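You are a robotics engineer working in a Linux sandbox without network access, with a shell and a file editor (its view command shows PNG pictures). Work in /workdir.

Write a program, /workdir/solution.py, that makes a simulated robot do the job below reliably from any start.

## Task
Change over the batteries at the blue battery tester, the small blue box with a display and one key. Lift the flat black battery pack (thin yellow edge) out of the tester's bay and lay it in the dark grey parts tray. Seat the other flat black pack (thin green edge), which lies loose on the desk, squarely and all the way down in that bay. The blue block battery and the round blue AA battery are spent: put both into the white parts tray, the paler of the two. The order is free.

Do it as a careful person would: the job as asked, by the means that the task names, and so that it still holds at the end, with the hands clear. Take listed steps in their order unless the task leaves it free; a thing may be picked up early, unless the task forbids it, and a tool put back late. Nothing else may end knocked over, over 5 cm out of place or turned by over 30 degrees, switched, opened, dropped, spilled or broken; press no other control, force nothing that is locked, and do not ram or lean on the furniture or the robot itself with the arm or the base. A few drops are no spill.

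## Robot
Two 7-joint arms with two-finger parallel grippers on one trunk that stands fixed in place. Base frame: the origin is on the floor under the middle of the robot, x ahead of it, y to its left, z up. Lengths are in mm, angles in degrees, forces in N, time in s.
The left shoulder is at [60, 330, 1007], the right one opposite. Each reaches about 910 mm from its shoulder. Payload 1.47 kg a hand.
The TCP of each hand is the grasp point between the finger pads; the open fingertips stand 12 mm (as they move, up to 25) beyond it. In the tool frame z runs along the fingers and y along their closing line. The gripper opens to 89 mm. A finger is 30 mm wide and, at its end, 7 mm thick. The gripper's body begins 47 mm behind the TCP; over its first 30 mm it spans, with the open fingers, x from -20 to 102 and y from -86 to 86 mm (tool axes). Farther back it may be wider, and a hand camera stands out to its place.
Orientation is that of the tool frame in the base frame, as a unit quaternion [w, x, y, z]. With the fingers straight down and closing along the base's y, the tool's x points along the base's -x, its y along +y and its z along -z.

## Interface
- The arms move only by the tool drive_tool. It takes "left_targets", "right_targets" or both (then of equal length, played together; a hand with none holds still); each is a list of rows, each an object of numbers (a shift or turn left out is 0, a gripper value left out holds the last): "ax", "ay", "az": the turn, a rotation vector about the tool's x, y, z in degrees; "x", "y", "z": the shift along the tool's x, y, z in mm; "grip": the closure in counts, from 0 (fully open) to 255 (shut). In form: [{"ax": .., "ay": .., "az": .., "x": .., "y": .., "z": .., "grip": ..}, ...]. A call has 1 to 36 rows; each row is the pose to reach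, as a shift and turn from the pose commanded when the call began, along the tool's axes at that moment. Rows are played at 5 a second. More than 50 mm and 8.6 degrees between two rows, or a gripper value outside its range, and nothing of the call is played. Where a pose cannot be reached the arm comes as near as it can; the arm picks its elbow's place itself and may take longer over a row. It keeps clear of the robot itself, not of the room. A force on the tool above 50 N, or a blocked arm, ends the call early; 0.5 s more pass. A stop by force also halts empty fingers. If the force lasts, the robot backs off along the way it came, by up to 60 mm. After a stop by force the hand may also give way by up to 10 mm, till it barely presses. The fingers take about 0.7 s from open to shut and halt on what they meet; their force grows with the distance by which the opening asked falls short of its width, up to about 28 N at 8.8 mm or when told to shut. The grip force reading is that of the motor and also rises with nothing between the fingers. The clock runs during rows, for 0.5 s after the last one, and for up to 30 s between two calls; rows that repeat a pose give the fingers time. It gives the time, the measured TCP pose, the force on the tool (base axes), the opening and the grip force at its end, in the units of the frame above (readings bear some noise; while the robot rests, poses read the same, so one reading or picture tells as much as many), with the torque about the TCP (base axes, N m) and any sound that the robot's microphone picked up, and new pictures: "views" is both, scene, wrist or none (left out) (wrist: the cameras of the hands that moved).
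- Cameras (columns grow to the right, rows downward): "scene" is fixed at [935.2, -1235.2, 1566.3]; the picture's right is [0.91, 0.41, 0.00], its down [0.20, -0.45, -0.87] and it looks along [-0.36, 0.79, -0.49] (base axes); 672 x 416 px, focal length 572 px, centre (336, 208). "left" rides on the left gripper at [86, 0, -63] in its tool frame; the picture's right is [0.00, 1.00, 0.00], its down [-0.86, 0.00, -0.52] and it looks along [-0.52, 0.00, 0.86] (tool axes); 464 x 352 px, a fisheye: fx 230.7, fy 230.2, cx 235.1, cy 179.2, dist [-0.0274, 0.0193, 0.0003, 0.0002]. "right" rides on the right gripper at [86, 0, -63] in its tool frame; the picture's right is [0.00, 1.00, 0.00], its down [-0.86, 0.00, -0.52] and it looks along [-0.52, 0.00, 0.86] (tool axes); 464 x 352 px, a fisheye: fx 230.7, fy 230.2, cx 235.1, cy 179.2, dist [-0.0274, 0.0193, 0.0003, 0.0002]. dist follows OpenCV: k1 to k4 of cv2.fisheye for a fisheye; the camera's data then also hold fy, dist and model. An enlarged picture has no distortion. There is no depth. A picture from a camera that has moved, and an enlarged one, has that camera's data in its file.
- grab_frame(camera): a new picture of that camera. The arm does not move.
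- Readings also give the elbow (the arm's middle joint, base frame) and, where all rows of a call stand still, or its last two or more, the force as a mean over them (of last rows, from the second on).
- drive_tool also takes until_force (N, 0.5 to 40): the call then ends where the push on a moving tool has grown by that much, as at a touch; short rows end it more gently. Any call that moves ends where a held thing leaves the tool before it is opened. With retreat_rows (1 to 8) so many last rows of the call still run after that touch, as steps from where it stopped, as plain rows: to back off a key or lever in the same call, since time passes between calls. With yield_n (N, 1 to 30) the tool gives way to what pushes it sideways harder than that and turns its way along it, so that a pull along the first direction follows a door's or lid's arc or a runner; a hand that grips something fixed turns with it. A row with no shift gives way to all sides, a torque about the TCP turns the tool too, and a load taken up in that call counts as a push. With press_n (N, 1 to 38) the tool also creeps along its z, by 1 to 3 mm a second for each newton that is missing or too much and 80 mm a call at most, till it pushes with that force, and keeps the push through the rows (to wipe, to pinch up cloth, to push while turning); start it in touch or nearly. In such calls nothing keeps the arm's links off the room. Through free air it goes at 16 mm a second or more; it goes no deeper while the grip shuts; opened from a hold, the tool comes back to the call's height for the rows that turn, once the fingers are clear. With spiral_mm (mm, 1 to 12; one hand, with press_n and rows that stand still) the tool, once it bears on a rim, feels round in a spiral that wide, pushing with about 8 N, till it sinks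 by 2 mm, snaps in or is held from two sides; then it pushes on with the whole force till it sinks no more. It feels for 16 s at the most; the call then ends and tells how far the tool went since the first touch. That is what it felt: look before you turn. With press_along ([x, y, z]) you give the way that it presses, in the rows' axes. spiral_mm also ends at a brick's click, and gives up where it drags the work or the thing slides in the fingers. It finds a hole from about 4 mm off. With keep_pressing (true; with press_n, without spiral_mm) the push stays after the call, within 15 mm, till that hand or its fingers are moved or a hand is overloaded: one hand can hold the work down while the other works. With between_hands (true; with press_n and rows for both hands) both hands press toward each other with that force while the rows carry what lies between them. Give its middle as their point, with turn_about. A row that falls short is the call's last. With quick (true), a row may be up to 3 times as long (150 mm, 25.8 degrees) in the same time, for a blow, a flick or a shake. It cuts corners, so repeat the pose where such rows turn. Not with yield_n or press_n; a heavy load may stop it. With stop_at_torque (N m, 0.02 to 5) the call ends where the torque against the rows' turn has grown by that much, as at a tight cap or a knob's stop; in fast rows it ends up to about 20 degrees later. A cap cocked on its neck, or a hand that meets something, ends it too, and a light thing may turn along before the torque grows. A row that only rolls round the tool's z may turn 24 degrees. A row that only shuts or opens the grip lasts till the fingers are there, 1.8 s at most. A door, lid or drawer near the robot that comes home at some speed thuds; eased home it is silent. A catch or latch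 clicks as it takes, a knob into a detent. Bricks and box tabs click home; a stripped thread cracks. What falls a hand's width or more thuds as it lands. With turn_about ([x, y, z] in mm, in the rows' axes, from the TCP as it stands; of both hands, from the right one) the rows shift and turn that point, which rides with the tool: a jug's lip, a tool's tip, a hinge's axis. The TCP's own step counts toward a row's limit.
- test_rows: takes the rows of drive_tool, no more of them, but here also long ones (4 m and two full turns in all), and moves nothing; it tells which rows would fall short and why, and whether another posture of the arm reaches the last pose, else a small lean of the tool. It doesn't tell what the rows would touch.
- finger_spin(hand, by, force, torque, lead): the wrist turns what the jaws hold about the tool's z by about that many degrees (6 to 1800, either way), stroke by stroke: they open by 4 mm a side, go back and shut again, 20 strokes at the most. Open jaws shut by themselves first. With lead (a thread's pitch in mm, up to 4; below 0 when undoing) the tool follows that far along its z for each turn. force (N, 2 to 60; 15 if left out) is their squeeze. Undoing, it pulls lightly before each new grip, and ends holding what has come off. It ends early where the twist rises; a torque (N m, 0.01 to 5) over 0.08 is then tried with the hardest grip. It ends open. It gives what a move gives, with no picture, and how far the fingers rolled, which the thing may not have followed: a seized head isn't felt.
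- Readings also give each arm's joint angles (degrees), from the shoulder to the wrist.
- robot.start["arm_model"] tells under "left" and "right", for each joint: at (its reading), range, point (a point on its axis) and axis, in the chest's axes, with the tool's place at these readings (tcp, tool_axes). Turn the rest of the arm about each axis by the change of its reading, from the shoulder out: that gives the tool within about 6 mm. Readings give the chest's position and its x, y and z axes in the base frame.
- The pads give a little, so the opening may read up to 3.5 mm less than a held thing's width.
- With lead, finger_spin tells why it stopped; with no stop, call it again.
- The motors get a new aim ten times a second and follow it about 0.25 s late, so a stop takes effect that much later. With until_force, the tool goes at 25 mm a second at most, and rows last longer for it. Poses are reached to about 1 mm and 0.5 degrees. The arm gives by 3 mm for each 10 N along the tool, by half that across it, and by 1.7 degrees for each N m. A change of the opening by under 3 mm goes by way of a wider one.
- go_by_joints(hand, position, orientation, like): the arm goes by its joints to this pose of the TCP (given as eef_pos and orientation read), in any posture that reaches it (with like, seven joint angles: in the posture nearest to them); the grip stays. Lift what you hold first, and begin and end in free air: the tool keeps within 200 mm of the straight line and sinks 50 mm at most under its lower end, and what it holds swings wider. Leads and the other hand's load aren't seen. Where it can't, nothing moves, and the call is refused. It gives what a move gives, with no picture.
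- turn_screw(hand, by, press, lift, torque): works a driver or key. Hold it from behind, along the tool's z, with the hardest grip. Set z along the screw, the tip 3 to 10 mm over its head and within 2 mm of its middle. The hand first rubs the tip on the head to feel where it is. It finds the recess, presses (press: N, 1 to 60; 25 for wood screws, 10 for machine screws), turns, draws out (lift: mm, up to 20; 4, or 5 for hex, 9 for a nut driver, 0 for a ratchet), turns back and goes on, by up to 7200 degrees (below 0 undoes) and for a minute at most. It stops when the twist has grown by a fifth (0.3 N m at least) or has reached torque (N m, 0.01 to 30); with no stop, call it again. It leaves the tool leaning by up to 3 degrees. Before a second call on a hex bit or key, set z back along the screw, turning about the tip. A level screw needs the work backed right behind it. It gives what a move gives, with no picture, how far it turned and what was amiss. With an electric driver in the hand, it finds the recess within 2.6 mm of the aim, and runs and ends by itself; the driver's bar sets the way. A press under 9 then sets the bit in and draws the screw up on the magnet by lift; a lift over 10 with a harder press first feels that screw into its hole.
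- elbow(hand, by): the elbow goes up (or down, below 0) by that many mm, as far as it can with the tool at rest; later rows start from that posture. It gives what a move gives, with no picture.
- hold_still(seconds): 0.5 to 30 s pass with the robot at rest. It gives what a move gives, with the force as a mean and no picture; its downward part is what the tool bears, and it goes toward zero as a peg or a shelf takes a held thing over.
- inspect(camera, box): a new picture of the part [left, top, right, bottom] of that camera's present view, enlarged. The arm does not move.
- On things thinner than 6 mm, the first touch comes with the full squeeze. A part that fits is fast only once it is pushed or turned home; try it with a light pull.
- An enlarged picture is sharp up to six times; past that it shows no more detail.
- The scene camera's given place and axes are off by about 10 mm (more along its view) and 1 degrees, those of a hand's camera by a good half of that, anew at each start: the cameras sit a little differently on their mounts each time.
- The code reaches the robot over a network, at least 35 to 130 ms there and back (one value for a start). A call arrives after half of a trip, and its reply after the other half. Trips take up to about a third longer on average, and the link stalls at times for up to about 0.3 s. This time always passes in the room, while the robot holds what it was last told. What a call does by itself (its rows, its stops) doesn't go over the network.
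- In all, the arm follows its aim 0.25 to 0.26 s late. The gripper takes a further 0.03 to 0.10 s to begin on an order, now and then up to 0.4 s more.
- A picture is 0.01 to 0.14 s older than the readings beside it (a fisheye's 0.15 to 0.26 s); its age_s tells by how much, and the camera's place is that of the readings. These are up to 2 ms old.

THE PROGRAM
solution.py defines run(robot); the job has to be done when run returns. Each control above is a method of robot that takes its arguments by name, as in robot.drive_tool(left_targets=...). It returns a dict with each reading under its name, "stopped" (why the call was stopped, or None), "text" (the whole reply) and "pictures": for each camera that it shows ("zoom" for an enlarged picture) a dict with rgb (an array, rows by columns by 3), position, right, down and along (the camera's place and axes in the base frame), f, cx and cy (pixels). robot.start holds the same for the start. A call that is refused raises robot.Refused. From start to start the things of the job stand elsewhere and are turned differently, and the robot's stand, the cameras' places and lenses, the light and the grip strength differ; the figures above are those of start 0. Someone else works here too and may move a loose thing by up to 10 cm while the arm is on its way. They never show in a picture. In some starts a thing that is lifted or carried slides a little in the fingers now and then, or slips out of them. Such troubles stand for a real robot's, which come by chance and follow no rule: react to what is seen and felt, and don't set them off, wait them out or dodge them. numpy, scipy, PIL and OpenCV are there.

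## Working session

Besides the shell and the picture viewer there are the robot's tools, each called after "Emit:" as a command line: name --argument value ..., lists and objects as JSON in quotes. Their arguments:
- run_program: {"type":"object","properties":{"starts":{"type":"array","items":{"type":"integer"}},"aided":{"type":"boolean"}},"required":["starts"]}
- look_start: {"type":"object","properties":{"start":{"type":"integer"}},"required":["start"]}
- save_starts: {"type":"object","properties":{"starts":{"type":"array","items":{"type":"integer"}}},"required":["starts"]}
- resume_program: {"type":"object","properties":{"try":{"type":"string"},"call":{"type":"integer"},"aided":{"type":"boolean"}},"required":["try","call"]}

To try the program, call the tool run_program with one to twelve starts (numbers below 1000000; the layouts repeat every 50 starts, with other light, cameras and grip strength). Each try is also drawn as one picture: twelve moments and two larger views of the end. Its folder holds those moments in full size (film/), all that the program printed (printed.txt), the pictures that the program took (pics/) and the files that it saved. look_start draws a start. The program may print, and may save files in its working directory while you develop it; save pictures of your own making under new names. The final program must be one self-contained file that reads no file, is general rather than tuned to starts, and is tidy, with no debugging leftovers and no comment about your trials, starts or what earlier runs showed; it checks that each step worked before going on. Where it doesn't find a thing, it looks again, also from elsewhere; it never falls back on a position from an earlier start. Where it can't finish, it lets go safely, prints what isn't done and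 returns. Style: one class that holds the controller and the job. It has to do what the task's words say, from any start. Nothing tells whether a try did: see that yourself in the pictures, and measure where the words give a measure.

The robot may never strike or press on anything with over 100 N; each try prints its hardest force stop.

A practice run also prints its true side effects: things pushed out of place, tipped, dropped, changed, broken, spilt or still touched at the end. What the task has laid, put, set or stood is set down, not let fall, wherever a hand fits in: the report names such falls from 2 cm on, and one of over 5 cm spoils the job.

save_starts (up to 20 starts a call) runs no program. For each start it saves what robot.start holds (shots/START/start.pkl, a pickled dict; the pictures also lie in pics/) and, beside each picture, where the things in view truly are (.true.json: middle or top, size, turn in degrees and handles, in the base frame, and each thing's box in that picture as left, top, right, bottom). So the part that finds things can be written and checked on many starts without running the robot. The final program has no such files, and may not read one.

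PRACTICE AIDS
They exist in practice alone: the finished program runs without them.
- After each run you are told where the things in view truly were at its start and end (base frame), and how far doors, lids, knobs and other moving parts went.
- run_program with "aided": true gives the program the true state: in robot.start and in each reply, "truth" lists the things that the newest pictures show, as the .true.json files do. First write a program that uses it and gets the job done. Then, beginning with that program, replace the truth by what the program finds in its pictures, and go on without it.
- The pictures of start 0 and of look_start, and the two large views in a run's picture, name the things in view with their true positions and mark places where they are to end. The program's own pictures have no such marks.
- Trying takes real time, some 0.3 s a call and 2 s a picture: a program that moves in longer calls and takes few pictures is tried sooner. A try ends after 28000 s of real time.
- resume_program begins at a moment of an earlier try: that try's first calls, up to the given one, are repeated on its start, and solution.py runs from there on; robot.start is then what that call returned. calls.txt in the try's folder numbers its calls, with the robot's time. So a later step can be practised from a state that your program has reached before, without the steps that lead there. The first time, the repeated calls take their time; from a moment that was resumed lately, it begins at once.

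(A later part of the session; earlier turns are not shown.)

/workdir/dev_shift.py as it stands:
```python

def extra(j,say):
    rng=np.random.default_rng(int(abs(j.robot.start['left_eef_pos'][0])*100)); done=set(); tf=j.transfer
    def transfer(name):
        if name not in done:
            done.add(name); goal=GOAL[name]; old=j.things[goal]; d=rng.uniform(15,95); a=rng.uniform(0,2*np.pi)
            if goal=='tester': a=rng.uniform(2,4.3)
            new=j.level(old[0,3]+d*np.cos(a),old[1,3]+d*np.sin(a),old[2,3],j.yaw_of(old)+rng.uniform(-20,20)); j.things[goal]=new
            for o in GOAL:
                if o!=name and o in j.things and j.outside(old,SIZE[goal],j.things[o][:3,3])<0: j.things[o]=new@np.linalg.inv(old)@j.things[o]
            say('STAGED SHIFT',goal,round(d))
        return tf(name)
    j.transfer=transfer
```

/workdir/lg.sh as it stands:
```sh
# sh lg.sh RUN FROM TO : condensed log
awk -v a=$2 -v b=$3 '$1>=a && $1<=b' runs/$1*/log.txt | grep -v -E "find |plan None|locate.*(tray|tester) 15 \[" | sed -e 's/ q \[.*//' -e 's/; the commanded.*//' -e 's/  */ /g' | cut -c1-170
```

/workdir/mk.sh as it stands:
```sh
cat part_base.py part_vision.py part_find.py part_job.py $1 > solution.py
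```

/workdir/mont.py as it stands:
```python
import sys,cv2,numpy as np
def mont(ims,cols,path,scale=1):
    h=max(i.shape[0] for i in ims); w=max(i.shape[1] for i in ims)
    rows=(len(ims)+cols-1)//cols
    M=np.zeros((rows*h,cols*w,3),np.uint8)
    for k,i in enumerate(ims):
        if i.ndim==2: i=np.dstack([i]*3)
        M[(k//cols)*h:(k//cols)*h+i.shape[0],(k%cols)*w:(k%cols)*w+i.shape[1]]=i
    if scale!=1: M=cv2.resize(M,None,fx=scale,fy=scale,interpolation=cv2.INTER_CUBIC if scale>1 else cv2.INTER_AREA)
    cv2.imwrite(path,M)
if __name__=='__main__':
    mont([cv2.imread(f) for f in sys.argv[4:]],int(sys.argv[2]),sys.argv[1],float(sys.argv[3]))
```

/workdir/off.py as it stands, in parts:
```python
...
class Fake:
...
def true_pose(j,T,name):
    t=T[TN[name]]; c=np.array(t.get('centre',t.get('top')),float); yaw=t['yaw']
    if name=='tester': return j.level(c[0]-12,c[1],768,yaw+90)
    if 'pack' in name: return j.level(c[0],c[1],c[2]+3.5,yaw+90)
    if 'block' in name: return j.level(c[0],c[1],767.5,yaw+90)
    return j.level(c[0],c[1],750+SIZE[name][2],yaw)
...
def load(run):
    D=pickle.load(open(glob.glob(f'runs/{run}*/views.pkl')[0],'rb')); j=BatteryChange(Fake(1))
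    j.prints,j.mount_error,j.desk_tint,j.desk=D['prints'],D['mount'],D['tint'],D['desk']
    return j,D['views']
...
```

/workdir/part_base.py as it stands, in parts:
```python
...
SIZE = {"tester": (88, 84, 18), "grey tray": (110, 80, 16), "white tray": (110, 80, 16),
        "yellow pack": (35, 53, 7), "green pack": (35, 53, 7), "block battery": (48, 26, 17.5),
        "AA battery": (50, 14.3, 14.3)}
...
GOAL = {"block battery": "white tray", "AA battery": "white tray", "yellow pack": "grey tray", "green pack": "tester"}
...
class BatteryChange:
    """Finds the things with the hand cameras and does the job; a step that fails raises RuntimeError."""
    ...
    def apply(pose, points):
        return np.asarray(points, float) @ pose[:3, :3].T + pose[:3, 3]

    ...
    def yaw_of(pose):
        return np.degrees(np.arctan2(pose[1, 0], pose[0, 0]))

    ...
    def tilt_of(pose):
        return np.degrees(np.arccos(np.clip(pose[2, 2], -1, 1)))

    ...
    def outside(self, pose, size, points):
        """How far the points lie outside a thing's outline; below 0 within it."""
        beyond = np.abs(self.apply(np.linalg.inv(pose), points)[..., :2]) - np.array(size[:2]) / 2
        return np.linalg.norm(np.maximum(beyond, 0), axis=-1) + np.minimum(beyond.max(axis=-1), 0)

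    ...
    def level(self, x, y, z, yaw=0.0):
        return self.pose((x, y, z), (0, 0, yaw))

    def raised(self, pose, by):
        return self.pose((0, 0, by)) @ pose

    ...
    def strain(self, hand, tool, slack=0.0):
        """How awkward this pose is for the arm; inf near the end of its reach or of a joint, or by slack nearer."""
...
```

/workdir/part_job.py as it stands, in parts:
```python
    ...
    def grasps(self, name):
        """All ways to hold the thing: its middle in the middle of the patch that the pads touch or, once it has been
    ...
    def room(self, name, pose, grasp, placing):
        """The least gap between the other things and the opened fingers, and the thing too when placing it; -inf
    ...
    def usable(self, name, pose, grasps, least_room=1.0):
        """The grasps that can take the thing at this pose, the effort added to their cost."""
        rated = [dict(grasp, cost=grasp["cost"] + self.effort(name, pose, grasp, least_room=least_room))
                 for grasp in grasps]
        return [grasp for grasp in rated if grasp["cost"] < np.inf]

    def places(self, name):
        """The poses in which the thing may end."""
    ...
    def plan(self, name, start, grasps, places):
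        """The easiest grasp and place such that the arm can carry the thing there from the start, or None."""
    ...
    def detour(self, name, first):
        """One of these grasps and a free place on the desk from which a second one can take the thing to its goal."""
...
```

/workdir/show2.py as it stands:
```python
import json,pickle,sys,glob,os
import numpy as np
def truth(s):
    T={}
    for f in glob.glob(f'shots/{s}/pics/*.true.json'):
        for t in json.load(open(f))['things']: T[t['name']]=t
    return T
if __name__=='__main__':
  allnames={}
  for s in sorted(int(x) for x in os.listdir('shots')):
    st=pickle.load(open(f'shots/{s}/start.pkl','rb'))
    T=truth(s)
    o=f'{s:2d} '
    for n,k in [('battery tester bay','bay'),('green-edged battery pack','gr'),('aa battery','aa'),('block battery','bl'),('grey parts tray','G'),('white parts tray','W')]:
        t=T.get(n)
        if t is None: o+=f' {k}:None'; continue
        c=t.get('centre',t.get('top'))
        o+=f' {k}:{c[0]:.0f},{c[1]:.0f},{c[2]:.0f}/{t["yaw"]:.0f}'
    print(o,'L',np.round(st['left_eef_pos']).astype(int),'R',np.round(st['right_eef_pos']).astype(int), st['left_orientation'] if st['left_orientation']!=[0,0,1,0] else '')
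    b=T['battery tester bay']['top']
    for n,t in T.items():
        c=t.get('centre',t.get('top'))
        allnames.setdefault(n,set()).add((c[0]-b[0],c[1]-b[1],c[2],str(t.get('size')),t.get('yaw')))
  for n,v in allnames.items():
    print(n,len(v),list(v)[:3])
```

```bash
cd /workdir && grep -n -E "lower|rel|STOP|SOUND|pick |tester [0-9]+ " runs/029_start509/log.txt | cut -c1-240 | tail -40
```

```text
19: 79  106.7       lower 41.8 touched False F [-0.3, 0.0, 0.2] z 776.9 
20: 81  109.4     pick block battery w 26.2 top 767.6 depth 13.9 F [0.1, 0.8, -0.3] q [13.  42.  -1.1 88.7  1.  49.2 11.6] 
22: 86  119.4     lower 36.0 touched True F [0.1, -0.4, 0.3] z 779.9 held [612.4 380.2 768.8] yaw -74.5 tilt 0.3 
38:105  136.3     locate #33 l tester 15 [770.3 -99.9 767.8] yaw -0.5 tilt 0.0 true [770.0, -100.0, 759.0] yaw -90.0 tilt 0 z [750.0, 768.0] 
47:110  140.6     pick AA battery
48:112  146.3       lower 40.9 touched False F [0.1, 0.3, -0.2] z 778.0 
49:114  149.1     pick AA battery w 14.2 top 764.4 depth 13.3 F [0.5, 0.4, 0.5] q [ 31.4  58.8   1.7  62.2   1.2  47.2 -13.2] 
51:119  161.8     lower 39.6 touched True F [-0.2, -0.3, -0.4] z 780.2 held [572.6 369.4 765.8] yaw -75.1 tilt 0.3 
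68:138  181.7     locate #43 l tester 15 [ 770.  -100.   767.7] yaw -0.5 tilt 0.0 true [770.0, -100.0, 759.0] yaw -90.0 tilt 0 z [750.0, 768.0] 
75:144  189.2     pick yellow pack
76:146  195.6       lower 42.5 touched True F [-0.8, -0.2, 0.1] z 793.5 
77:148  198.3     pick yellow pack w 52.4 top 771.2 depth 2.7 F [0.3, -0.1, 1.5] q [24.1 54.2 -7.4 74.7 -7.7 26.1 27.7] 
79:153  209.2     lower 28.8 touched True F [0.2, 0.1, -0.3] z 782.7 held [ 495.4 -255.   758.6] yaw -137.2 tilt 0.3 
91:166  223.1     locate #51 r tester 15 [769.6 -97.7 767.8] yaw -0.3 tilt 0.0 true [770.0, -99.0, 759.0] yaw -90.0 tilt 0 z [750.0, 768.0] 
92:167  223.1     locate #52 r tester 20 [769.5 -97.9 768. ] yaw -0.3 tilt 0.0 true [770.0, -99.0, 759.0] yaw -90.0 tilt 0 z [750.0, 768.0] 
104:179  237.1     pick green pack
105:181  242.6       lower 42.4 touched False F [-0.3, -0.4, -0.6] z 772.1 
106:183  245.5     pick green pack w 53.1 top 756.9 depth 4.4 F [-0.7, -0.8, -0.2] q [38.9 50.6  0.4 74.1 -0.3 55.3 48.6] 
108:186  254.2     lower 29.0 touched True F [-0.8, 0.3, 1.0] z 774.7 held [565.9 -83.8 756.9] yaw -60.0 tilt 0.1 
110:193  262.3     locate #57 l tester 15 [770.6 -98.8 768.3] yaw -0.4 tilt 0.0 true [770.0, -99.0, 759.0] yaw -90.0 tilt 0 z [750.0, 768.0] 
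111:194  262.3     locate #58 l tester 20 [770.3 -98.9 768.2] yaw -0.3 tilt 0.0 true [770.0, -99.0, 759.0] yaw -90.0 tilt 0 z [750.0, 768.0] 
119:203  273.8     pick green pack
120:205  279.2       lower 42.2 touched False F [-0.3, 0.3, 0.3] z 778.0 
121:207  282.0     pick green pack w 52.7 top 757.5 depth 3.6 F [-0.1, 0.6, 0.8] q [ 43.8  33.6 -13.2 105.6 -19.6  44.3 107.8] 
124:211  287.7       locate #62 r tester 30 [769.5 -98.2 768.6] yaw -0.2 tilt 0.0 true [770.0, -99.0, 759.0] yaw -90.0 tilt 0 z [750.0, 768.0] 
125:211  287.7       see_held_pack rel [1.22, 0.57, 10.85] [-0.23, -0.02, -0.27] true [784.0, -98.0, 779.0] yaw -90.0 tilt 0 z [775.0, 782.0] 
126:214  290.4       locate #63 r tester 30 [769.7 -98.2 768.4] yaw -0.2 tilt 0.0 true [770.0, -99.0, 759.0] yaw -90.0 tilt 0 z [750.0, 768.0] 
127:214  290.4       see_held_pack rel [0.21, 0.87, 7.43] [-0.23, 0.01, -0.27] true [783.0, -98.0, 775.0] yaw -90.0 tilt 0 z [771.0, 779.0] 
128:217  293.0       locate #64 r tester 30 [769.8 -98.5 768.5] yaw -0.2 tilt 0.0 true [770.0, -99.0, 759.0] yaw -90.0 tilt 0 z [750.0, 768.0] 
129:217  293.0       see_held_pack rel [0.08, 0.6, 7.17] [0.18, -0.15, 0.26] true [783.0, -98.0, 775.0] yaw -89.0 tilt 0 z [771.0, 778.0] 
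130:218  295.6       lower 8.7 touched False F [-0.3, 0.6, 1.1] z 794.3 held [782.  -98.1 771.6] yaw 0.1 tilt 0.2 
131:220  296.9       locate #65 r tester 30 [769.8 -98.3 768.1] yaw -0.1 tilt 0.0 true [770.0, -99.0, 759.0] yaw -90.0 tilt 0 z [750.0, 768.0] 
132:220  296.9       see_held_pack rel [0.11, 0.46, 0.6] [0.18, -0.27, 0.2] true [782.0, -99.0, 768.0] yaw -89.0 tilt 0 z [764.0, 772.0] 
133:224  305.8       lower 17.8 touched True F [0.4, -0.5, -0.5] z 799.1 
135:229  310.6     locate #66 r tester 15 [ 769.6 -101.8  767.8] yaw -1.0 tilt 0.0 true [770.0, -103.0, 759.0] yaw -90.0 tilt 0 z [750.0, 768.0] 
136:230  310.6     locate #67 r tester 20 [ 769.5 -102.   768.1] yaw -0.9 tilt 0.0 true [770.0, -103.0, 759.0] yaw -90.0 tilt 0 z [750.0, 768.0] 
139:231  310.6     locate #68 r tester 15 [ 769.6 -101.7  768.1] yaw -1.0 tilt 0.0 true [770.0, -103.0, 759.0] yaw -90.0 tilt 0 z [750.0, 768.0] 
179:258  331.9     locate #82 l tester 15 [ 770.7 -102.8  768. ] yaw -0.9 tilt 0.0 true [770.0, -103.0, 759.0] yaw -90.0 tilt 0 z [750.0, 768.0] 
180:259  331.9     locate #83 l tester 20 [ 770.3 -102.8  768.2] yaw -1.0 tilt 0.0 true [770.0, -103.0, 759.0] yaw -90.0 tilt 0 z [750.0, 768.0] 
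183:260  331.9     locate #84 l tester 15 [ 770.6 -102.8  768.1] yaw -0.9 tilt 0.0 true [770.0, -103.0, 759.0] yaw -90.0 tilt 0 z [750.0, 768.0] 
```

```bash
cd /workdir && sh mk.sh "dev_log.py dev_shift.py"
```

```text
(no output)
```

Emit:
run_program --starts '[141,207,224]' --aided true

```text
start 141: the program ran to its end; ended at 561 s after 422 calls; force stops 0; side effects: none; picture: runs/030_start141/film.png
truly, at the start (base frame, mm): yellow-edged battery pack middle [732.0, -150.0, 767.0], turned -90.0 degrees; grey parts tray top [548.0, -164.0, 751.0], turned -8.0 degrees; green-edged battery pack middle [450.0, -258.0, 753.0], turned 117.0 degrees; battery tester bay top [732.0, -150.0, 764.0], turned -90.0 degrees; block battery middle [616.0, 150.0, 759.0], turned -90.0 degrees; white parts tray top [458.0, 12.0, 751.0], turned -179.0 degrees; aa battery middle [635.0, -43.0, 757.0], turned -17.0 degrees; parts tray middle [548.0, -164.0, 758.0], turned -8.0 degrees; parts tray middle [458.0, 12.0, 758.0], turned -179.0 degrees; red circuit board middle [715.0, -370.0, 753.0], turned -90.0 degrees; test key middle [695.0, -174.0, 768.0], slid to -0.0 (shut 0.0, open 2.0); antistatic brush middle [698.0, -474.0, 758.0], turned -82.0 degrees; battery tester middle [720.0, -150.0, 759.0], turned -90.0 degrees
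truly, at the end (base frame, mm): yellow-edged battery pack middle [549.0, -167.0, 755.0], turned -175.0 degrees; grey parts tray top [548.0, -164.0, 751.0], turned -8.0 degrees; green-edged battery pack middle [720.0, -103.0, 767.0], turned -91.0 degrees; battery tester bay top [721.0, -103.0, 764.0], turned -91.0 degrees; block battery middle [477.0, 11.0, 760.0], turned 0.0 degrees; white parts tray top [458.0, 12.0, 751.0], turned -179.0 degrees; aa battery middle [435.0, 9.0, 759.0], turned 92.0 degrees; antistatic brush middle [698.0, -474.0, 758.0], turned -82.0 degrees; cordless soldering iron middle [728.0, 617.0, 762.0], turned -90.0 degrees
truly, parts that move: test key slides from 0 (shut) to 2 (open) mm: -0 at the start, -0 to -0 on the way, -0 at the end; tweezer leg turns from 0 (shut) to 4 (open) degrees: -0 at the start, -0 to -0 on the way, -0 at the end; swivel cap turns from 0 (shut) to 360 (open) degrees: -0 at the start, -0 to -0 on the way, -0 at the end; thumb stick turns from 0 (shut) to 20 (open) degrees: 0 at the start, 0 to 0 on the way, 0 at the end; ribbon cable turns from 0 (shut) to 50 (open) degrees: 0.1 at the start, 0.1 to 0.1 on the way, 0.1 at the end; ribbon loop turns from 0 (shut) to 50 (open) degrees: -0 at the start, -0 to -0 on the way, -0 at the end; thumb stick turns from 0 (shut) to 20 (open) degrees: 0 at the start, 0 to 0 on the way, 0 at the end; flex contact pad turns from 0 (shut) to 50 (open) degrees: 2.1 at the start, 2.1 to 2.1 on the way, 2.1 at the end
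block battery: the white tray is not seen where it was
block battery: the block battery is not seen where it was
AA battery: the white tray is not seen where it was
yellow pack: the grey tray is not seen where it was
yellow pack: the fingers have missed it
yellow pack: the fingers have missed it
yellow pack: the fingers have missed it
Done: all four batteries are seen in their places.

start 207: the program ran to its end; ended at 472 s after 345 calls; force stops 0; side effects: none; picture: runs/030_start207/film.png
truly, at the start (base frame, mm): yellow-edged battery pack middle [782.0, -100.0, 767.0], turned -90.0 degrees; grey parts tray top [542.0, -336.0, 751.0], turned 140.0 degrees; green-edged battery pack middle [588.0, 27.0, 753.0], turned -85.0 degrees; battery tester bay top [782.0, -100.0, 764.0], turned -90.0 degrees; block battery middle [666.0, 200.0, 759.0], turned -90.0 degrees; white parts tray top [587.0, 316.0, 751.0], turned -151.0 degrees; aa battery middle [695.0, 75.0, 757.0], turned 143.0 degrees; parts tray middle [542.0, -336.0, 758.0], turned 140.0 degrees; parts tray middle [587.0, 316.0, 758.0], turned -151.0 degrees; test key middle [745.0, -124.0, 768.0], slid to -0.0 (shut 0.0, open 2.0); red circuit board middle [765.0, -320.0, 753.0], turned -90.0 degrees; battery tester middle [770.0, -100.0, 759.0], turned -90.0 degrees; antistatic brush middle [748.0, -424.0, 758.0], turned -82.0 degrees
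truly, at the end (base frame, mm): yellow-edged battery pack middle [540.0, -336.0, 755.0], turned 140.0 degrees; grey parts tray top [542.0, -336.0, 751.0], turned 140.0 degrees; green-edged battery pack middle [781.0, -100.0, 767.0], turned -90.0 degrees; battery tester bay top [782.0, -99.0, 764.0], turned -90.0 degrees; block battery middle [602.0, 327.0, 760.0], turned -151.0 degrees; white parts tray top [587.0, 316.0, 751.0], turned -151.0 degrees; aa battery middle [568.0, 304.0, 759.0], turned 120.0 degrees; parts tray middle [542.0, -336.0, 758.0], turned 140.0 degrees; parts tray middle [587.0, 316.0, 758.0], turned -151.0 degrees
truly, parts that move: test key slides from 0 (shut) to 2 (open) mm: -0 at the start, -0 to -0 on the way, -0 at the end; tweezer leg turns from 0 (shut) to 4 (open) degrees: -0 at the start, -0 to -0 on the way, -0 at the end; swivel cap turns from 0 (shut) to 360 (open) degrees: -0 at the start, -0 to -0 on the way, -0 at the end; flex contact pad turns from 0 (shut) to 50 (open) degrees: 2.1 at the start, 2.1 to 2.1 on the way, 2.1 at the end; thumb stick turns from 0 (shut) to 20 (open) degrees: 0 at the start, 0 to 0 on the way, 0 at the end; ribbon loop turns from 0 (shut) to 50 (open) degrees: -0 at the start, -0 to -0 on the way, -0 at the end; thumb stick turns from 0 (shut) to 20 (open) degrees: 0 at the start, 0 to 0 on the way, 0 at the end; thumb stick turns from 0 (shut) to 20 (open) degrees: 0 at the start, 0 to 0 on the way, 0 at the end
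block battery: the white tray is not seen where it was
AA battery: the white tray is not seen where it was
yellow pack: the grey tray is not seen where it was
Done: all four batteries are seen in their places.

start 224: the program ran to its end; ended at 478 s after 440 calls; force stops 0; side effects: none; picture: runs/030_start224/film.png
truly, at the start (base frame, mm): yellow-edged battery pack middle [832.0, -100.0, 767.0], turned -90.0 degrees; grey parts tray top [692.0, -385.0, 751.0], turned -137.0 degrees; green-edged battery pack middle [613.0, -112.0, 753.0], turned 4.0 degrees; battery tester bay top [832.0, -100.0, 764.0], turned -90.0 degrees; block battery middle [716.0, 200.0, 759.0], turned -90.0 degrees; white parts tray top [711.0, 350.0, 751.0], turned -10.0 degrees; aa battery middle [720.0, -12.0, 757.0], turned -54.0 degrees; parts tray middle [711.0, 350.0, 758.0], turned -10.0 degrees; parts tray middle [692.0, -385.0, 758.0], turned -137.0 degrees
truly, at the end (base frame, mm): yellow-edged battery pack middle [813.0, -173.0, 753.0], turned -101.0 degrees; grey parts tray top [692.0, -385.0, 751.0], turned -137.0 degrees; green-edged battery pack middle [832.0, -100.0, 767.0], turned -90.0 degrees; battery tester bay top [832.0, -100.0, 764.0], turned -90.0 degrees; block battery middle [730.0, 344.0, 760.0], turned -10.0 degrees; white parts tray top [711.0, 350.0, 751.0], turned -10.0 degrees; aa battery middle [689.0, 353.0, 759.0], turned -99.0 degrees; parts tray middle [692.0, -385.0, 758.0], turned -137.0 degrees
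truly, parts that move: test key slides from 0 (shut) to 2 (open) mm: -0 at the start, -0 to -0 on the way, -0 at the end; tweezer leg turns from 0 (shut) to 4 (open) degrees: -0 at the start, -0 to -0 on the way, -0 at the end; swivel cap turns from 0 (shut) to 360 (open) degrees: -0 at the start, -0 to -0 on the way, -0 at the end; thumb stick turns from 0 (shut) to 20 (open) degrees: 0 at the start, 0 to 0 on the way, 0 at the end; top pedestal drawer slides from 0 (shut) to 455 (open) mm: 0 at the start, 0 to 0 on the way, 0 at the end; thumb stick turns from 0 (shut) to 20 (open) degrees: 0 at the start, 0 to 0 on the way, 0 at the end; flex contact pad turns from 0 (shut) to 50 (open) degrees: 2.1 at the start, 2.1 to 2.1 on the way, 2.1 at the end; thumb stick turns from 0 (shut) to 20 (open) degrees: 0 at the start, 0 to 0 on the way, 0 at the end
block battery: the white tray is not seen where it was
AA battery: the AA battery is not seen where it was
yellow pack: stopped in row 6 (right hand): the held thing left the tool; the commanded pose is now the measured one
yellow pack: no grip takes it to its place
yellow pack: no grip takes it to its place
yellow pack: no grip takes it to its place
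yellow pack: no grip takes it to its place
yellow pack: no grip takes it to its place
yellow pack: no grip takes it to its place
yellow pack: no grip takes it to its place
yellow pack: no grip takes it to its place
yellow pack: no grip takes it to its place
yellow pack: no grip takes it to its place
yellow pack: no grip takes it to its place
yellow pack: no grip takes it to its place
yellow pack: no grip takes it to its place
yellow pack: no grip takes it to its place
yellow pack: no grip takes it to its place
yellow pack: no grip takes it to its place
yellow pack: no grip takes it to its place
Not done: the yellow pack is not seen in the grey tray.
```

```bash
cd /workdir && grep -n "bring_home yellow" runs/030_start141/log.txt | head -2; awk '/bring_home yellow/{f=1} f' runs/030_start141/log.txt | grep -v -E "find |plan None|locate.*tray" | sed -e 's/ q \[.*//' -e 's/; the commanded.*//' -e 's/  */ /g' | cut -c1-190 | head -110
```

```text
113:205  279.8 bring_home yellow pack
289:409  550.2 bring_home yellow pack
205 279.8 bring_home yellow pack
212 287.3 locate #60 r tester 15 [ 720.8 -151.5 768. ] yaw -0.1 tilt 0.0 true [720.0, -150.0, 759.0] yaw -90.0 tilt 0 z [750.0, 768.0] 
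212 287.3 locate #60 r yellow pack 15 [ 732.8 -151.5 771.4] yaw -0.2 tilt 0.0 true [732.0, -150.0, 767.0] yaw -90.0 tilt 0 z [764.0, 771.0] 
213 287.3 locate #61 r yellow pack 20 [ 732.6 -151.6 771.3] yaw -0.1 tilt 0.0 true [732.0, -150.0, 767.0] yaw -90.0 tilt 0 z [764.0, 771.0] 
213 287.3 is_home yellow pack False 
213 287.3 STAGED SHIFT grey tray 67
213 287.3 transfer yellow pack
213 287.3 plan right turn 0 lean 3 -> [ 522.8 -104. 758.3] yaw 93.5 tilt 0.0 
217 291.6 locate #62 r yellow pack 15 [ 732.3 -151.6 771.5] yaw -0.1 tilt 0.0 true [732.0, -150.0, 767.0] yaw -90.0 tilt 0 z [764.0, 771.0] 
217 291.6 pick yellow pack
219 298.1 lower 42.0 touched True F [-0.5, 1.1, 1.6] z 789.6 
221 302.0 pick yellow pack w 52.4 top 771.5 depth 2.8 F [-0.2, -0.2, -1.1]
223 307.0 carry w 52.4
225 308.2 -> transfer raised RuntimeError('the grey tray is not seen where it was')
225 308.2 recover
227 312.9 carry w 52.4
228 315.5 lower 29.9 touched True F [0.3, 0.8, -1.6] z 795.7 held [ 732.4 -151.2 775.6] yaw 0.0 tilt 0.2 
240 328.6 locate #66 r tester 15 [ 721.6 -153.4 768. ] yaw -0.0 tilt 0.0 true [721.0, -152.0, 759.0] yaw -90.0 tilt 0 z [750.0, 768.0] 
240 328.6 locate #66 r yellow pack 15 [ 733.8 -151.9 773.3] yaw -0.1 tilt 4.4 true [733.0, -150.0, 770.0] yaw -90.0 tilt 4 z [764.0, 775.0] 
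241 328.6 locate #67 r yellow pack 20 [ 733.6 -152.1 773. ] yaw -0.1 tilt 4.5 true [733.0, -150.0, 770.0] yaw -90.0 tilt 4 z [764.0, 775.0] 
241 328.6 is_home yellow pack False 
241 328.6 transfer yellow pack
241 328.6 plan right turn 0 lean 3 -> [ 548.7 -165.7 758.3] yaw 82.4 tilt 0.0 
245 332.7 locate #68 r yellow pack 15 [ 733.4 -152.3 773.4] yaw -0.1 tilt 4.5 true [733.0, -150.0, 770.0] yaw -90.0 tilt 4 z [764.0, 775.0] 
245 332.7 pick yellow pack
247 338.0 lower 43.2 touched True F [-0.2, 0.0, 0.9] z 792.3 
249 341.2 -> pick raised RuntimeError('the fingers have missed it')
249 341.2 -> transfer raised RuntimeError('the fingers have missed it')
249 341.2 recover
259 352.3 locate #71 r tester 15 NO 
259 352.3 locate #71 r yellow pack 15 NO 
259 352.3 locate #71 r yellow pack 120 [ 735. -102.2 770.5] yaw -0.6 tilt 0.0 true [734.0, -101.0, 767.0] yaw -90.0 tilt 0 z [764.0, 771.0] 
262 356.3 locate #72 r yellow pack 20 [ 734.8 -102.4 771.6] yaw -0.5 tilt 0.0 true [734.0, -101.0, 767.0] yaw -90.0 tilt 0 z [764.0, 771.0] 
262 356.3 is_home yellow pack False 
262 356.3 transfer yellow pack
262 356.3 plan right turn 90 lean 24 -> [ 548.5 -165.4 758.3] yaw 82.9 tilt 0.0 
266 362.1 locate #73 r yellow pack 15 [ 735.1 -102.3 771.1] yaw -0.5 tilt 0.0 true [734.0, -101.0, 767.0] yaw -90.0 tilt 0 z [764.0, 771.0] 
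266 362.1 pick yellow pack
268 367.3 lower 43.0 touched True F [-0.1, 0.6, -0.1] z 795.9 
270 370.2 -> pick raised RuntimeError('the fingers have missed it')
270 370.2 -> transfer raised RuntimeError('the fingers have missed it')
270 370.2 recover
280 382.0 locate #76 r tester 15 NO 
280 382.0 locate #76 r yellow pack 15 [ 719.8 -101.6 771.5] yaw -0.6 tilt 0.0 true [719.0, -100.0, 767.0] yaw -91.0 tilt 0 z [764.0, 771.0] 
281 382.0 locate #77 r yellow pack 20 [ 719.7 -101.9 771.4] yaw -0.6 tilt 0.0 true [719.0, -100.0, 767.0] yaw -91.0 tilt 0 z [764.0, 771.0] 
281 382.0 is_home yellow pack False 
281 382.0 transfer yellow pack
281 382.0 plan right turn 90 lean 0 -> [ 548.8 -165.4 758.3] yaw -98.0 tilt 0.0 
285 387.4 locate #78 r yellow pack 15 [ 720.1 -101.6 771.7] yaw -0.7 tilt 0.0 true [719.0, -100.0, 767.0] yaw -91.0 tilt 0 z [764.0, 771.0] 
285 387.4 pick yellow pack
287 393.3 lower 41.6 touched False F [-0.5, 0.3, 1.7] z 791.9 
289 396.2 -> pick raised RuntimeError('the fingers have missed it')
289 396.2 -> transfer raised RuntimeError('the fingers have missed it')
289 396.2 recover
299 408.0 locate #81 r tester 15 [ 709.8 -102.6 767.9] yaw -1.1 tilt 0.0 true [709.0, -101.0, 759.0] yaw -91.0 tilt 0 z [750.0, 768.0] 
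299 408.0 locate #81 r yellow pack 15 [ 720.9 -102. 771.4] yaw -1.1 tilt 0.0 true [720.0, -101.0, 767.0] yaw -91.0 tilt 0 z [764.0, 771.0] 
300 408.0 locate #82 r yellow pack 20 [ 720.7 -102.3 771.2] yaw -1.1 tilt 0.0 true [720.0, -101.0, 767.0] yaw -91.0 tilt 0 z [764.0, 771.0] 
300 408.0 is_home yellow pack False 
300 408.0 transfer yellow pack
300 408.0 plan right turn 0 lean 6 -> [ 548.6 -165.6 758.3] yaw -85.7 tilt 0.0 
304 412.2 locate #83 r yellow pack 15 [ 720.6 -102.3 771.2] yaw -1.1 tilt 0.0 true [720.0, -101.0, 767.0] yaw -91.0 tilt 0 z [764.0, 771.0] 
304 412.2 pick yellow pack
306 417.6 lower 43.3 touched True F [0.8, 0.2, 0.5] z 790.4 
308 420.3 pick yellow pack w 52.3 top 771.2 depth 2.9 F [0.4, -0.2, 2.1]
310 425.0 carry w 52.3
313 429.9 lower 27.7 touched True F [0.1, -0.7, 0.6] z 779.5 held [ 549.5 -166.5 758.7] yaw -85.3 tilt 0.2 
321 439.5 locate #86 r yellow pack 60 [ 549.9 -168.5 758.8] yaw -85.2 tilt 0.0 true [549.0, -167.0, 755.0] yaw -175.0 tilt 0 z [751.0, 758.0] 
322 439.5 locate #87 r yellow pack 15 [ 550. -168.2 758.6] yaw -85.2 tilt 0.0 true [549.0, -167.0, 755.0] yaw -175.0 tilt 0 z [751.0, 758.0] 
323 439.5 locate #88 r yellow pack 20 [ 549.9 -168.5 758.9] yaw -85.2 tilt 0.0 true [549.0, -167.0, 755.0] yaw -175.0 tilt 0 z [751.0, 758.0] 
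323 439.5 is_home yellow pack True 
323 439.5 bring_home green pack
326 443.0 locate #89 r tester 15 [ 709.6 -104.3 768. ] yaw -0.9 tilt 0.0 true [709.0, -103.0, 759.0] yaw -91.0 tilt 0 z [750.0, 768.0] 
327 443.0 locate #90 r tester 20 [ 709.5 -104.6 768. ] yaw -0.9 tilt 0.0 true [709.0, -103.0, 759.0] yaw -91.0 tilt 0 z [750.0, 768.0] 
331 448.8 locate #91 l green pack 15 [ 450.8 -258. 757.3] yaw 26.2 tilt 0.0 true [450.0, -258.0, 753.0] yaw 117.0 tilt 0 z [750.0, 757.0] 
332 448.8 locate #92 l green pack 20 [ 449.8 -258.1 757.2] yaw -152.8 tilt 0.0 true [450.0, -258.0, 753.0] yaw 117.0 tilt 0 z [750.0, 757.0] 
332 448.8 is_home green pack False 
332 448.8 STAGED SHIFT tester 40
332 448.8 transfer green pack
332 448.8 detour green pack
335 452.7 plan right turn 180 lean 0 -> [ 464.9 -249.1 757.3] yaw -120.0 tilt 0.0 
335 452.7 plan right turn 0 lean 9 -> [ 681.9 -107.4 771. ] yaw 9.2 tilt 0.0 
335 452.7 detour right turn 180 lean 0 -> [ 464.9 -249.1 757.3] yaw -120.0 tilt 0.0 
340 459.1 locate #94 r green pack 15 [ 450.2 -260. 757.1] yaw -152.7 tilt 0.0 true [450.0, -258.0, 753.0] yaw 117.0 tilt 0 z [750.0, 757.0] 
340 459.1 pick green pack
342 464.4 lower 41.7 touched False F [0.7, -0.2, 0.2] z 773.4 
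344 467.2 pick green pack w 52.6 top 757.1 depth 3.9 F [0.8, -0.3, 0.3]
346 470.9 carry w 52.6
347 474.2 lower 30.6 touched True F [0.9, -0.6, -0.3] z 775.6 held [ 464.8 -248.6 757.2] yaw -120.1 tilt 0.3 
354 482.8 locate #95 r tester 15 NO 
354 482.8 locate #95 r tester 120 [ 709.5 -104.1 768.3] yaw -1.0 tilt 0.0 true [709.0, -103.0, 759.0] yaw -91.0 tilt 0 z [750.0, 768.0] 
357 486.0 locate #96 r tester 20 [ 709.6 -104.4 768.2] yaw -0.9 tilt 0.0 true [709.0, -103.0, 759.0] yaw -91.0 tilt 0 z [750.0, 768.0] 
361 492.4 locate #97 l yellow pack 15 [ 549.9 -167.1 758.7] yaw -85.1 tilt 0.0 true [549.0, -167.0, 755.0] yaw -175.0 tilt 0 z [751.0, 758.0] 
361 492.4 locate #97 l green pack 15 [ 465.2 -248.3 758. ] yaw -120.5 tilt 4.0 true [465.0, -248.0, 753.0] yaw 150.0 tilt 0 z [750.0, 757.0] 
362 492.4 locate #98 l green pack 20 [ 464.9 -248.1 757.4] yaw -120.4 tilt 0.0 true [465.0, -248.0, 753.0] yaw 150.0 tilt 0 z [750.0, 757.0] 
362 492.4 is_home green pack False [1.5s]
362 492.4 transfer green pack
362 492.4 plan right turn 0 lean 9 -> [ 721.6 -104.6 771.2] yaw -0.9 tilt 0.0 
367 501.9 locate #99 r green pack 15 [ 465.3 -248.9 757.1] yaw -120.3 tilt 0.0 true [465.0, -248.0, 753.0] yaw 150.0 tilt 0 z [750.0, 757.0] 
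367 501.9 pick green pack
369 507.4 lower 42.8 touched False F [-1.0, -1.2, 0.3] z 774.5 
371 510.2 pick green pack w 52.8 top 757.1 depth 3.5 F [0.2, -0.8, 0.1]
373 516.5 carry w 52.8
373 516.5 seat right
375 517.8 locate #100 r tester 30 [ 709.4 -104.4 768.7] yaw -0.9 tilt 0.0 true [709.0, -103.0, 759.0] yaw -91.0 tilt 0 z [750.0, 768.0] 
375 517.8 see_held_pack rel [0.11, -1.2, 11.63] [0.18, 0.22, -0.28] true [721.0, -104.0, 779.0] yaw -91.0 tilt 0 z [776.0, 783.0] 
378 520.5 locate #101 r tester 30 [ 709.2 -104.3 768.8] yaw -1.0 tilt 0.0 true [709.0, -103.0, 759.0] yaw -91.0 tilt 0 z [750.0, 768.0] 
378 520.5 see_held_pack rel [0.48, 0.05, 6.43] [0.15, 0.25, 0.26] true [721.0, -103.0, 774.0] yaw -91.0 tilt 0 z [771.0, 778.0] 
379 522.9 lower 7.9 touched True F [1.0, 0.0, 0.5] z 792.6 held [ 721.1 -104.1 772. ] yaw -0.7 tilt 0.3 
381 524.2 locate #102 r tester 30 [ 709.6 -104.5 768.7] yaw -0.9 tilt 0.0 true [709.0, -103.0, 759.0] yaw -91.0 tilt 0 z [750.0, 768.0] 
381 524.2 see_held_pack rel [-0.43, 0.39, 0.6] [0.14, 0.26, 0.22] true [721.0, -103.0, 768.0] yaw -91.0 tilt 0 z [765.0, 772.0] 
```

View /workdir/runs/030_start224/film.png

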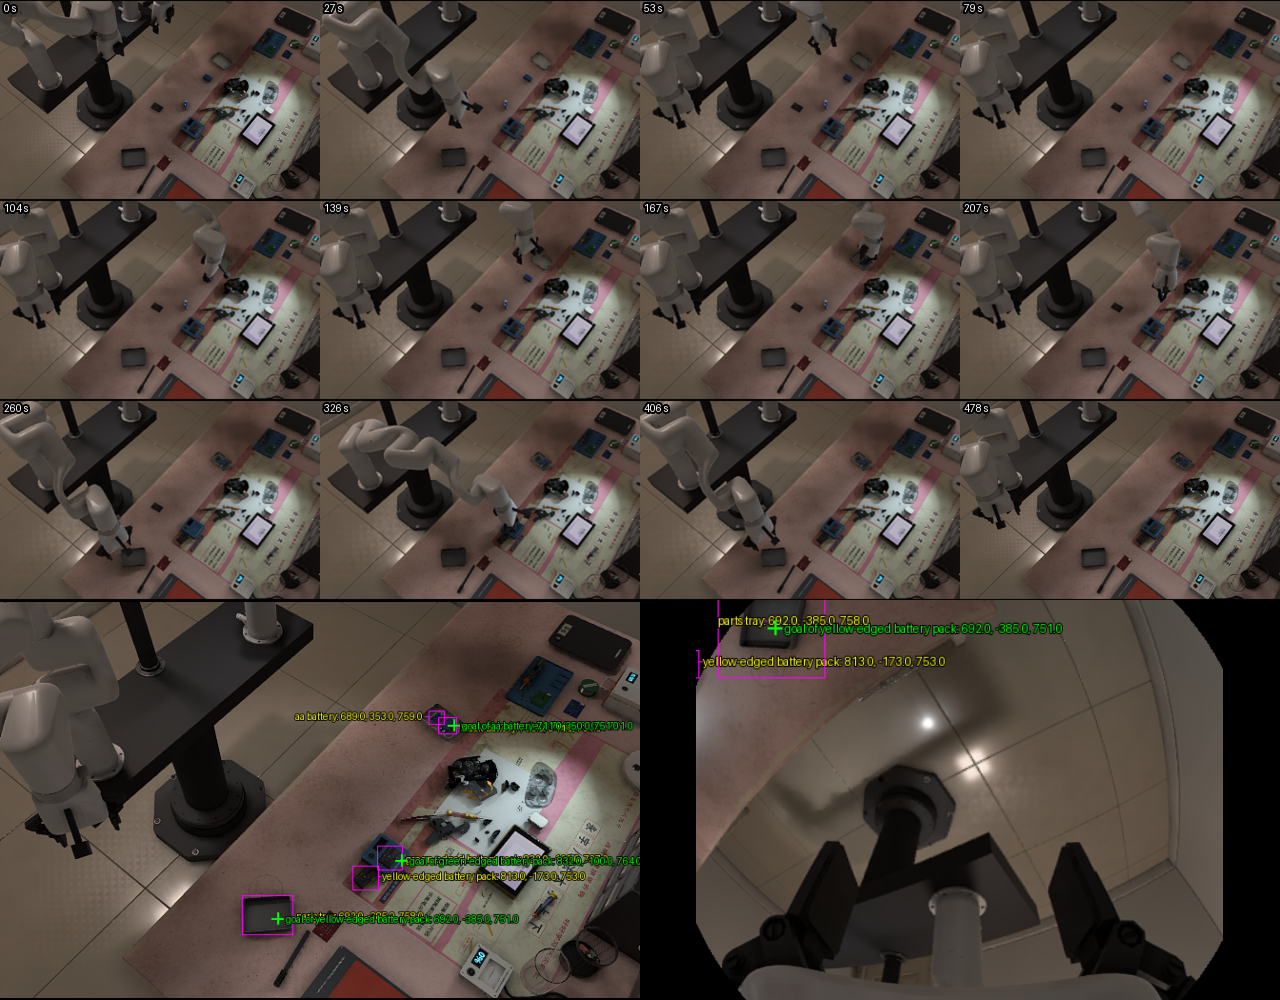

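```bash
cd /workdir && cat dev_drop.py; cat > t19.py <<'EOF'
from off import *
from show2 import truth
from multiprocessing import Pool
from collections import Counter
def setup(seed):
    rng=np.random.default_rng(seed); n=seed%50
    j=BatteryChange(Fake(n)); T=truth(n)
    for name in SIZE: j.things[name]=true_pose(j,T,name)
    bx,by=j.things['tester'][0,3]+12,j.things['tester'][1,3]
    def free(name):
        pose=j.things[name]
        pts=[np.array([x,y,750+SIZE[name][2]]) for x in np.arange(bx-280,bx-90,20) for y in np.arange(-400,400,20)]
        pts=[p for p in pts if all(j.outside(q,SIZE[o],p)>48 for o,q in j.things.items() if o!=name) and np.abs(p[:2]-(pose[:2,3]+(600,0))/2).max()<170]
        return sorted(pts,key=lambda s:np.linalg.norm(s-pose[:3,3]))
    j.free_spots=free
    mv=list(GOAL)[(seed//50)%4]
    for name in GOAL:
        if name==mv: break
        j.things[name]=j.places(name)[0] if name!='AA battery' else j.places(name)[10]
    a=j.things[mv]; b=j.things[GOAL[mv]]
    for _ in range(500):
        s=rng.uniform(0,1)**1.0
        xy=a[:2,3]*(1-s)+b[:2,3]*s+rng.normal(0,10,2); yaw=j.yaw_of(a)+rng.normal(0,25)+s*rng.uniform(-90,90)
        p=j.level(*xy,750+SIZE[mv][2],yaw)
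        g=np.stack(np.meshgrid(np.linspace(-.5,.5,9),np.linspace(-.5,.5,9),0),-1).reshape(-1,3)*SIZE[mv]; c=j.apply(p,g)
        gaps=[]
        for o,q in j.things.items():
            if o==mv: continue
            d=j.outside(q,SIZE[o],c)
            gaps.append(-d.max()-2 if 'tray' in o and d.max()<0 else d.min())
        if 0<min(gaps)<15: j.things[mv]=p; j.dropped.add(mv); return j,mv,n
    return None
def one(seed):
    S=setup(seed)
    if not S: return None
    j,name,n=S; start=j.things[name]
    if GOAL[name]!='tester' and j.outside(j.things[GOAL[name]],SIZE[GOAL[name]],start[:3,3])<0: return name,'home',seed
    G=j.grasps(name); U=j.usable(name,start,G); kind='free'
    if not U: U=j.usable(name,start,G,-8); kind='cramped' if U else 'none'
    p=j.plan(name,start,U,j.places(name))
    if p is None:
        try: p=j.detour(name,U)
        except RuntimeError: p=None
    return name,kind+(' ok' if p else ' FAIL'),seed
if __name__=='__main__':
    R=[r for r in Pool(os.cpu_count()).map(one,range(int(sys.argv[1]))) if r]
    for k,v in sorted(Counter(r[:2] for r in R).items()): print(k,v,[r[2] for r in R if r[:2]==k][:8] if 'free ok' not in k[1] else '')
EOF
timeout 560 python3 t19.py 600
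```

```text
def extra(j,say):
    rng=np.random.default_rng(int(abs(j.robot.start['left_eef_pos'][0])*100)); done=set()
    def drop_at(hand,name,target):
        j.move(hand,j.aloft(name,target)@np.linalg.inv(j.holding[hand][1]))
        say('STAGED DROP',name,j.held(hand)[:3,3]); j.set_fingers(hand,j.holding[hand][2]+6)
        raise RuntimeError('staged drop')
    lt,se=j.lay_in_tray,j.seat
    def lay_in_tray(hand,place):
        name=j.holding[hand][0]
        if name in done: return lt(hand,place)
        done.add(name); tray=j.things[GOAL[name]]; a=j.things[name][:2,3]; b=place[:2,3]; want=rng.uniform(-14,8)
        pts=np.array([[*(b+(a-b)*s),0] for s in np.linspace(0,1,300)]); p=pts[np.argmax(j.outside(tray,SIZE[GOAL[name]],pts)>want)]
        drop_at(hand,name,j.level(p[0],p[1],place[2,3],j.yaw_of(place)+rng.uniform(-15,15)))
    def seat(hand):
        name=j.holding[hand][0]
        if name in done: return se(hand)
        done.add(name); place=j.held(hand); a=j.things[name][:2,3]; b=place[:2,3]
        p=b+(a-b)/np.linalg.norm(a-b)*rng.choice([rng.uniform(3,20),rng.uniform(50,75)])
        drop_at(hand,name,j.level(p[0],p[1],place[2,3],j.yaw_of(place)+rng.uniform(-10,10)))
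    j.lay_in_tray,j.seat=lay_in_tray,seat
('AA battery', 'cramped ok') 4 [56, 66, 74, 468]
('AA battery', 'free ok') 128 
('AA battery', 'home') 18 [52, 64, 77, 81, 85, 89, 92, 271]
('block battery', 'free ok') 57 
('block battery', 'home') 93 [0, 4, 5, 7, 9, 10, 11, 13]
('green pack', 'free FAIL') 2 [196, 596]
('green pack', 'free ok') 148 
('yellow pack', 'cramped ok') 1 [346]
('yellow pack', 'free ok') 103 
('yellow pack', 'home') 46 [100, 102, 103, 106, 107, 109, 111, 113]
```

```bash
cd /workdir && awk '/bring_home yellow/{f=1} f' runs/030_start224/log.txt | grep -v -E "find |locate.*tray" | sed -e 's/ q \[.*//' -e 's/; the commanded.*//' -e 's/  */ /g' | cut -c1-190 | head -40; cat > t20.py <<'EOF'
from off import *
j,V=load('030_start224'); j.robot=Fake(224)
i=max(k for k,v in enumerate(V) if 'yellow pack' in v['things'])
j.things=dict(V[i]['things']); name='yellow pack'; j.dropped.add(name)
for n,p in j.things.items(): print(n,p[:3,3],j.yaw_of(p))
P=j.things[name]
for g in j.grasps(name):
    s=j.strain(g['hand'],P@g['tool'])
    if s<np.inf: print(g['hand'],g['kind'],round(j.yaw_of(g['tool'])),round(180-j.tilt_of(g['tool'])),round(s,1),round(j.strain(g['hand'],j.raised(P@g['tool'],50)),1),round(j.room(name,P,g,False),1))
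EOF
python3 t20.py
```

```text
174 228.2 bring_home yellow pack
182 236.9 locate #54 r tester 15 [ 818.5 -101. 767.8] yaw -0.4 tilt 0.0 true [820.0, -100.0, 759.0] yaw -90.0 tilt 0 z [750.0, 768.0] 
182 236.9 locate #54 r yellow pack 15 [ 830.5 -101.1 770.5] yaw -0.2 tilt 0.0 true [832.0, -100.0, 767.0] yaw -90.0 tilt 0 z [764.0, 771.0] 
183 236.9 locate #55 r yellow pack 20 [ 830.4 -101.4 770.9] yaw -0.3 tilt 0.0 true [832.0, -100.0, 767.0] yaw -90.0 tilt 0 z [764.0, 771.0] 
183 236.9 is_home yellow pack False 
183 236.9 STAGED SHIFT grey tray 50
183 236.9 transfer yellow pack
183 236.9 plan right turn 0 lean 27 -> [ 699.2 -434.9 757.9] yaw -54.4 tilt 0.0 
187 241.5 locate #56 r yellow pack 15 [ 830.4 -101. 771. ] yaw -0.3 tilt 0.0 true [832.0, -100.0, 767.0] yaw -90.0 tilt 0 z [764.0, 771.0] 
187 241.5 pick yellow pack
189 247.1 lower 45.2 touched True F [-0.1, 0.7, 0.3] z 793.2 
191 249.8 pick yellow pack w 52.4 top 771.0 depth 2.6 F [-0.1, -0.2, 2.0]
193 252.8 STOP stopped in row 6 (right hand): the held thing left the tool
193 252.8 -> transfer raised RuntimeError('stopped in row 6 (right hand): the held thing left the tool
193 252.8 recover
205 265.9 locate #59 r tester 15 [ 819. -100.8 767.7] yaw -0.4 tilt 0.0 true [820.0, -100.0, 759.0] yaw -90.0 tilt 0 z [750.0, 768.0] 
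205 265.9 locate #59 r yellow pack 15 [ 812.4 -173.8 756.8] yaw -11.0 tilt 0.0 true [813.0, -173.0, 753.0] yaw -101.0 tilt 0 z [750.0, 757.0] 
206 265.9 locate #60 r yellow pack 20 [ 812.1 -174.1 757.1] yaw -11.0 tilt 0.0 true [813.0, -173.0, 753.0] yaw -101.0 tilt 0 z [750.0, 757.0] 
206 265.9 is_home yellow pack False 
206 265.9 transfer yellow pack
206 265.9 plan None 
206 265.9 detour yellow pack
206 265.9 -> detour raised RuntimeError('no grip takes it to its place')
206 265.9 -> transfer raised RuntimeError('no grip takes it to its place')
206 265.9 recover
213 272.6 locate #63 r tester 15 [ 818.4 -101.1 768. ] yaw -0.4 tilt 0.0 true [820.0, -100.0, 759.0] yaw -90.0 tilt 0 z [750.0, 768.0] 
213 272.6 locate #63 r yellow pack 15 [ 811.9 -173.9 756.6] yaw -11.1 tilt 0.0 true [813.0, -173.0, 753.0] yaw -101.0 tilt 0 z [750.0, 757.0] 
214 272.6 locate #64 r yellow pack 20 [ 811.7 -174.2 757. ] yaw -11.1 tilt 0.0 true [813.0, -173.0, 753.0] yaw -101.0 tilt 0 z [750.0, 757.0] 
214 272.6 is_home yellow pack False 
214 272.6 transfer yellow pack
214 272.6 plan None 
214 272.6 detour yellow pack
214 272.6 -> detour raised RuntimeError('no grip takes it to its place')
214 272.6 -> transfer raised RuntimeError('no grip takes it to its place')
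214 272.6 recover
221 278.7 locate #67 r tester 15 [ 818.5 -100.9 767.7] yaw -0.4 tilt 0.0 true [820.0, -100.0, 759.0] yaw -90.0 tilt 0 z [750.0, 768.0] 
221 278.7 locate #67 r yellow pack 15 [ 812. -173.7 756.9] yaw -11.0 tilt 0.0 true [813.0, -173.0, 753.0] yaw -101.0 tilt 0 z [750.0, 757.0] 
222 278.7 locate #68 r yellow pack 20 [ 811.7 -173.9 756.8] yaw -11.1 tilt 0.0 true [813.0, -173.0, 753.0] yaw -101.0 tilt 0 z [750.0, 757.0] 
222 278.7 is_home yellow pack False 
222 278.7 transfer yellow pack
tester [ 818.67 -101.08  767.89] -0.29143517200968233
yellow pack [ 811.99 -173.88  756.91] -10.988804067343386
grey tray [ 690.37 -386.03  765.88] 42.5
white tray [710.88 349.63 765.88] 170.35428571428574
green pack [ 830.36 -101.18  771.66] -0.3457201663102653
block battery [729.73 346.05 767.38] 80.48000000000002
AA battery [686.71 342.55 764.18] 80.71000000000002
right ('yellow pack', 53, 0) 0 18 1.3 1.4 -11.1
right ('yellow pack', 53, 0) 0 21 0.6 0.7 -11.1
right ('yellow pack', 53, 0) 0 24 0.6 0.2 -11.2
right ('yellow pack', 53, 0) 0 27 1.2 0.7 -11.2
right ('yellow pack', 53, 0) 0 30 1.7 1.2 -11.3
```

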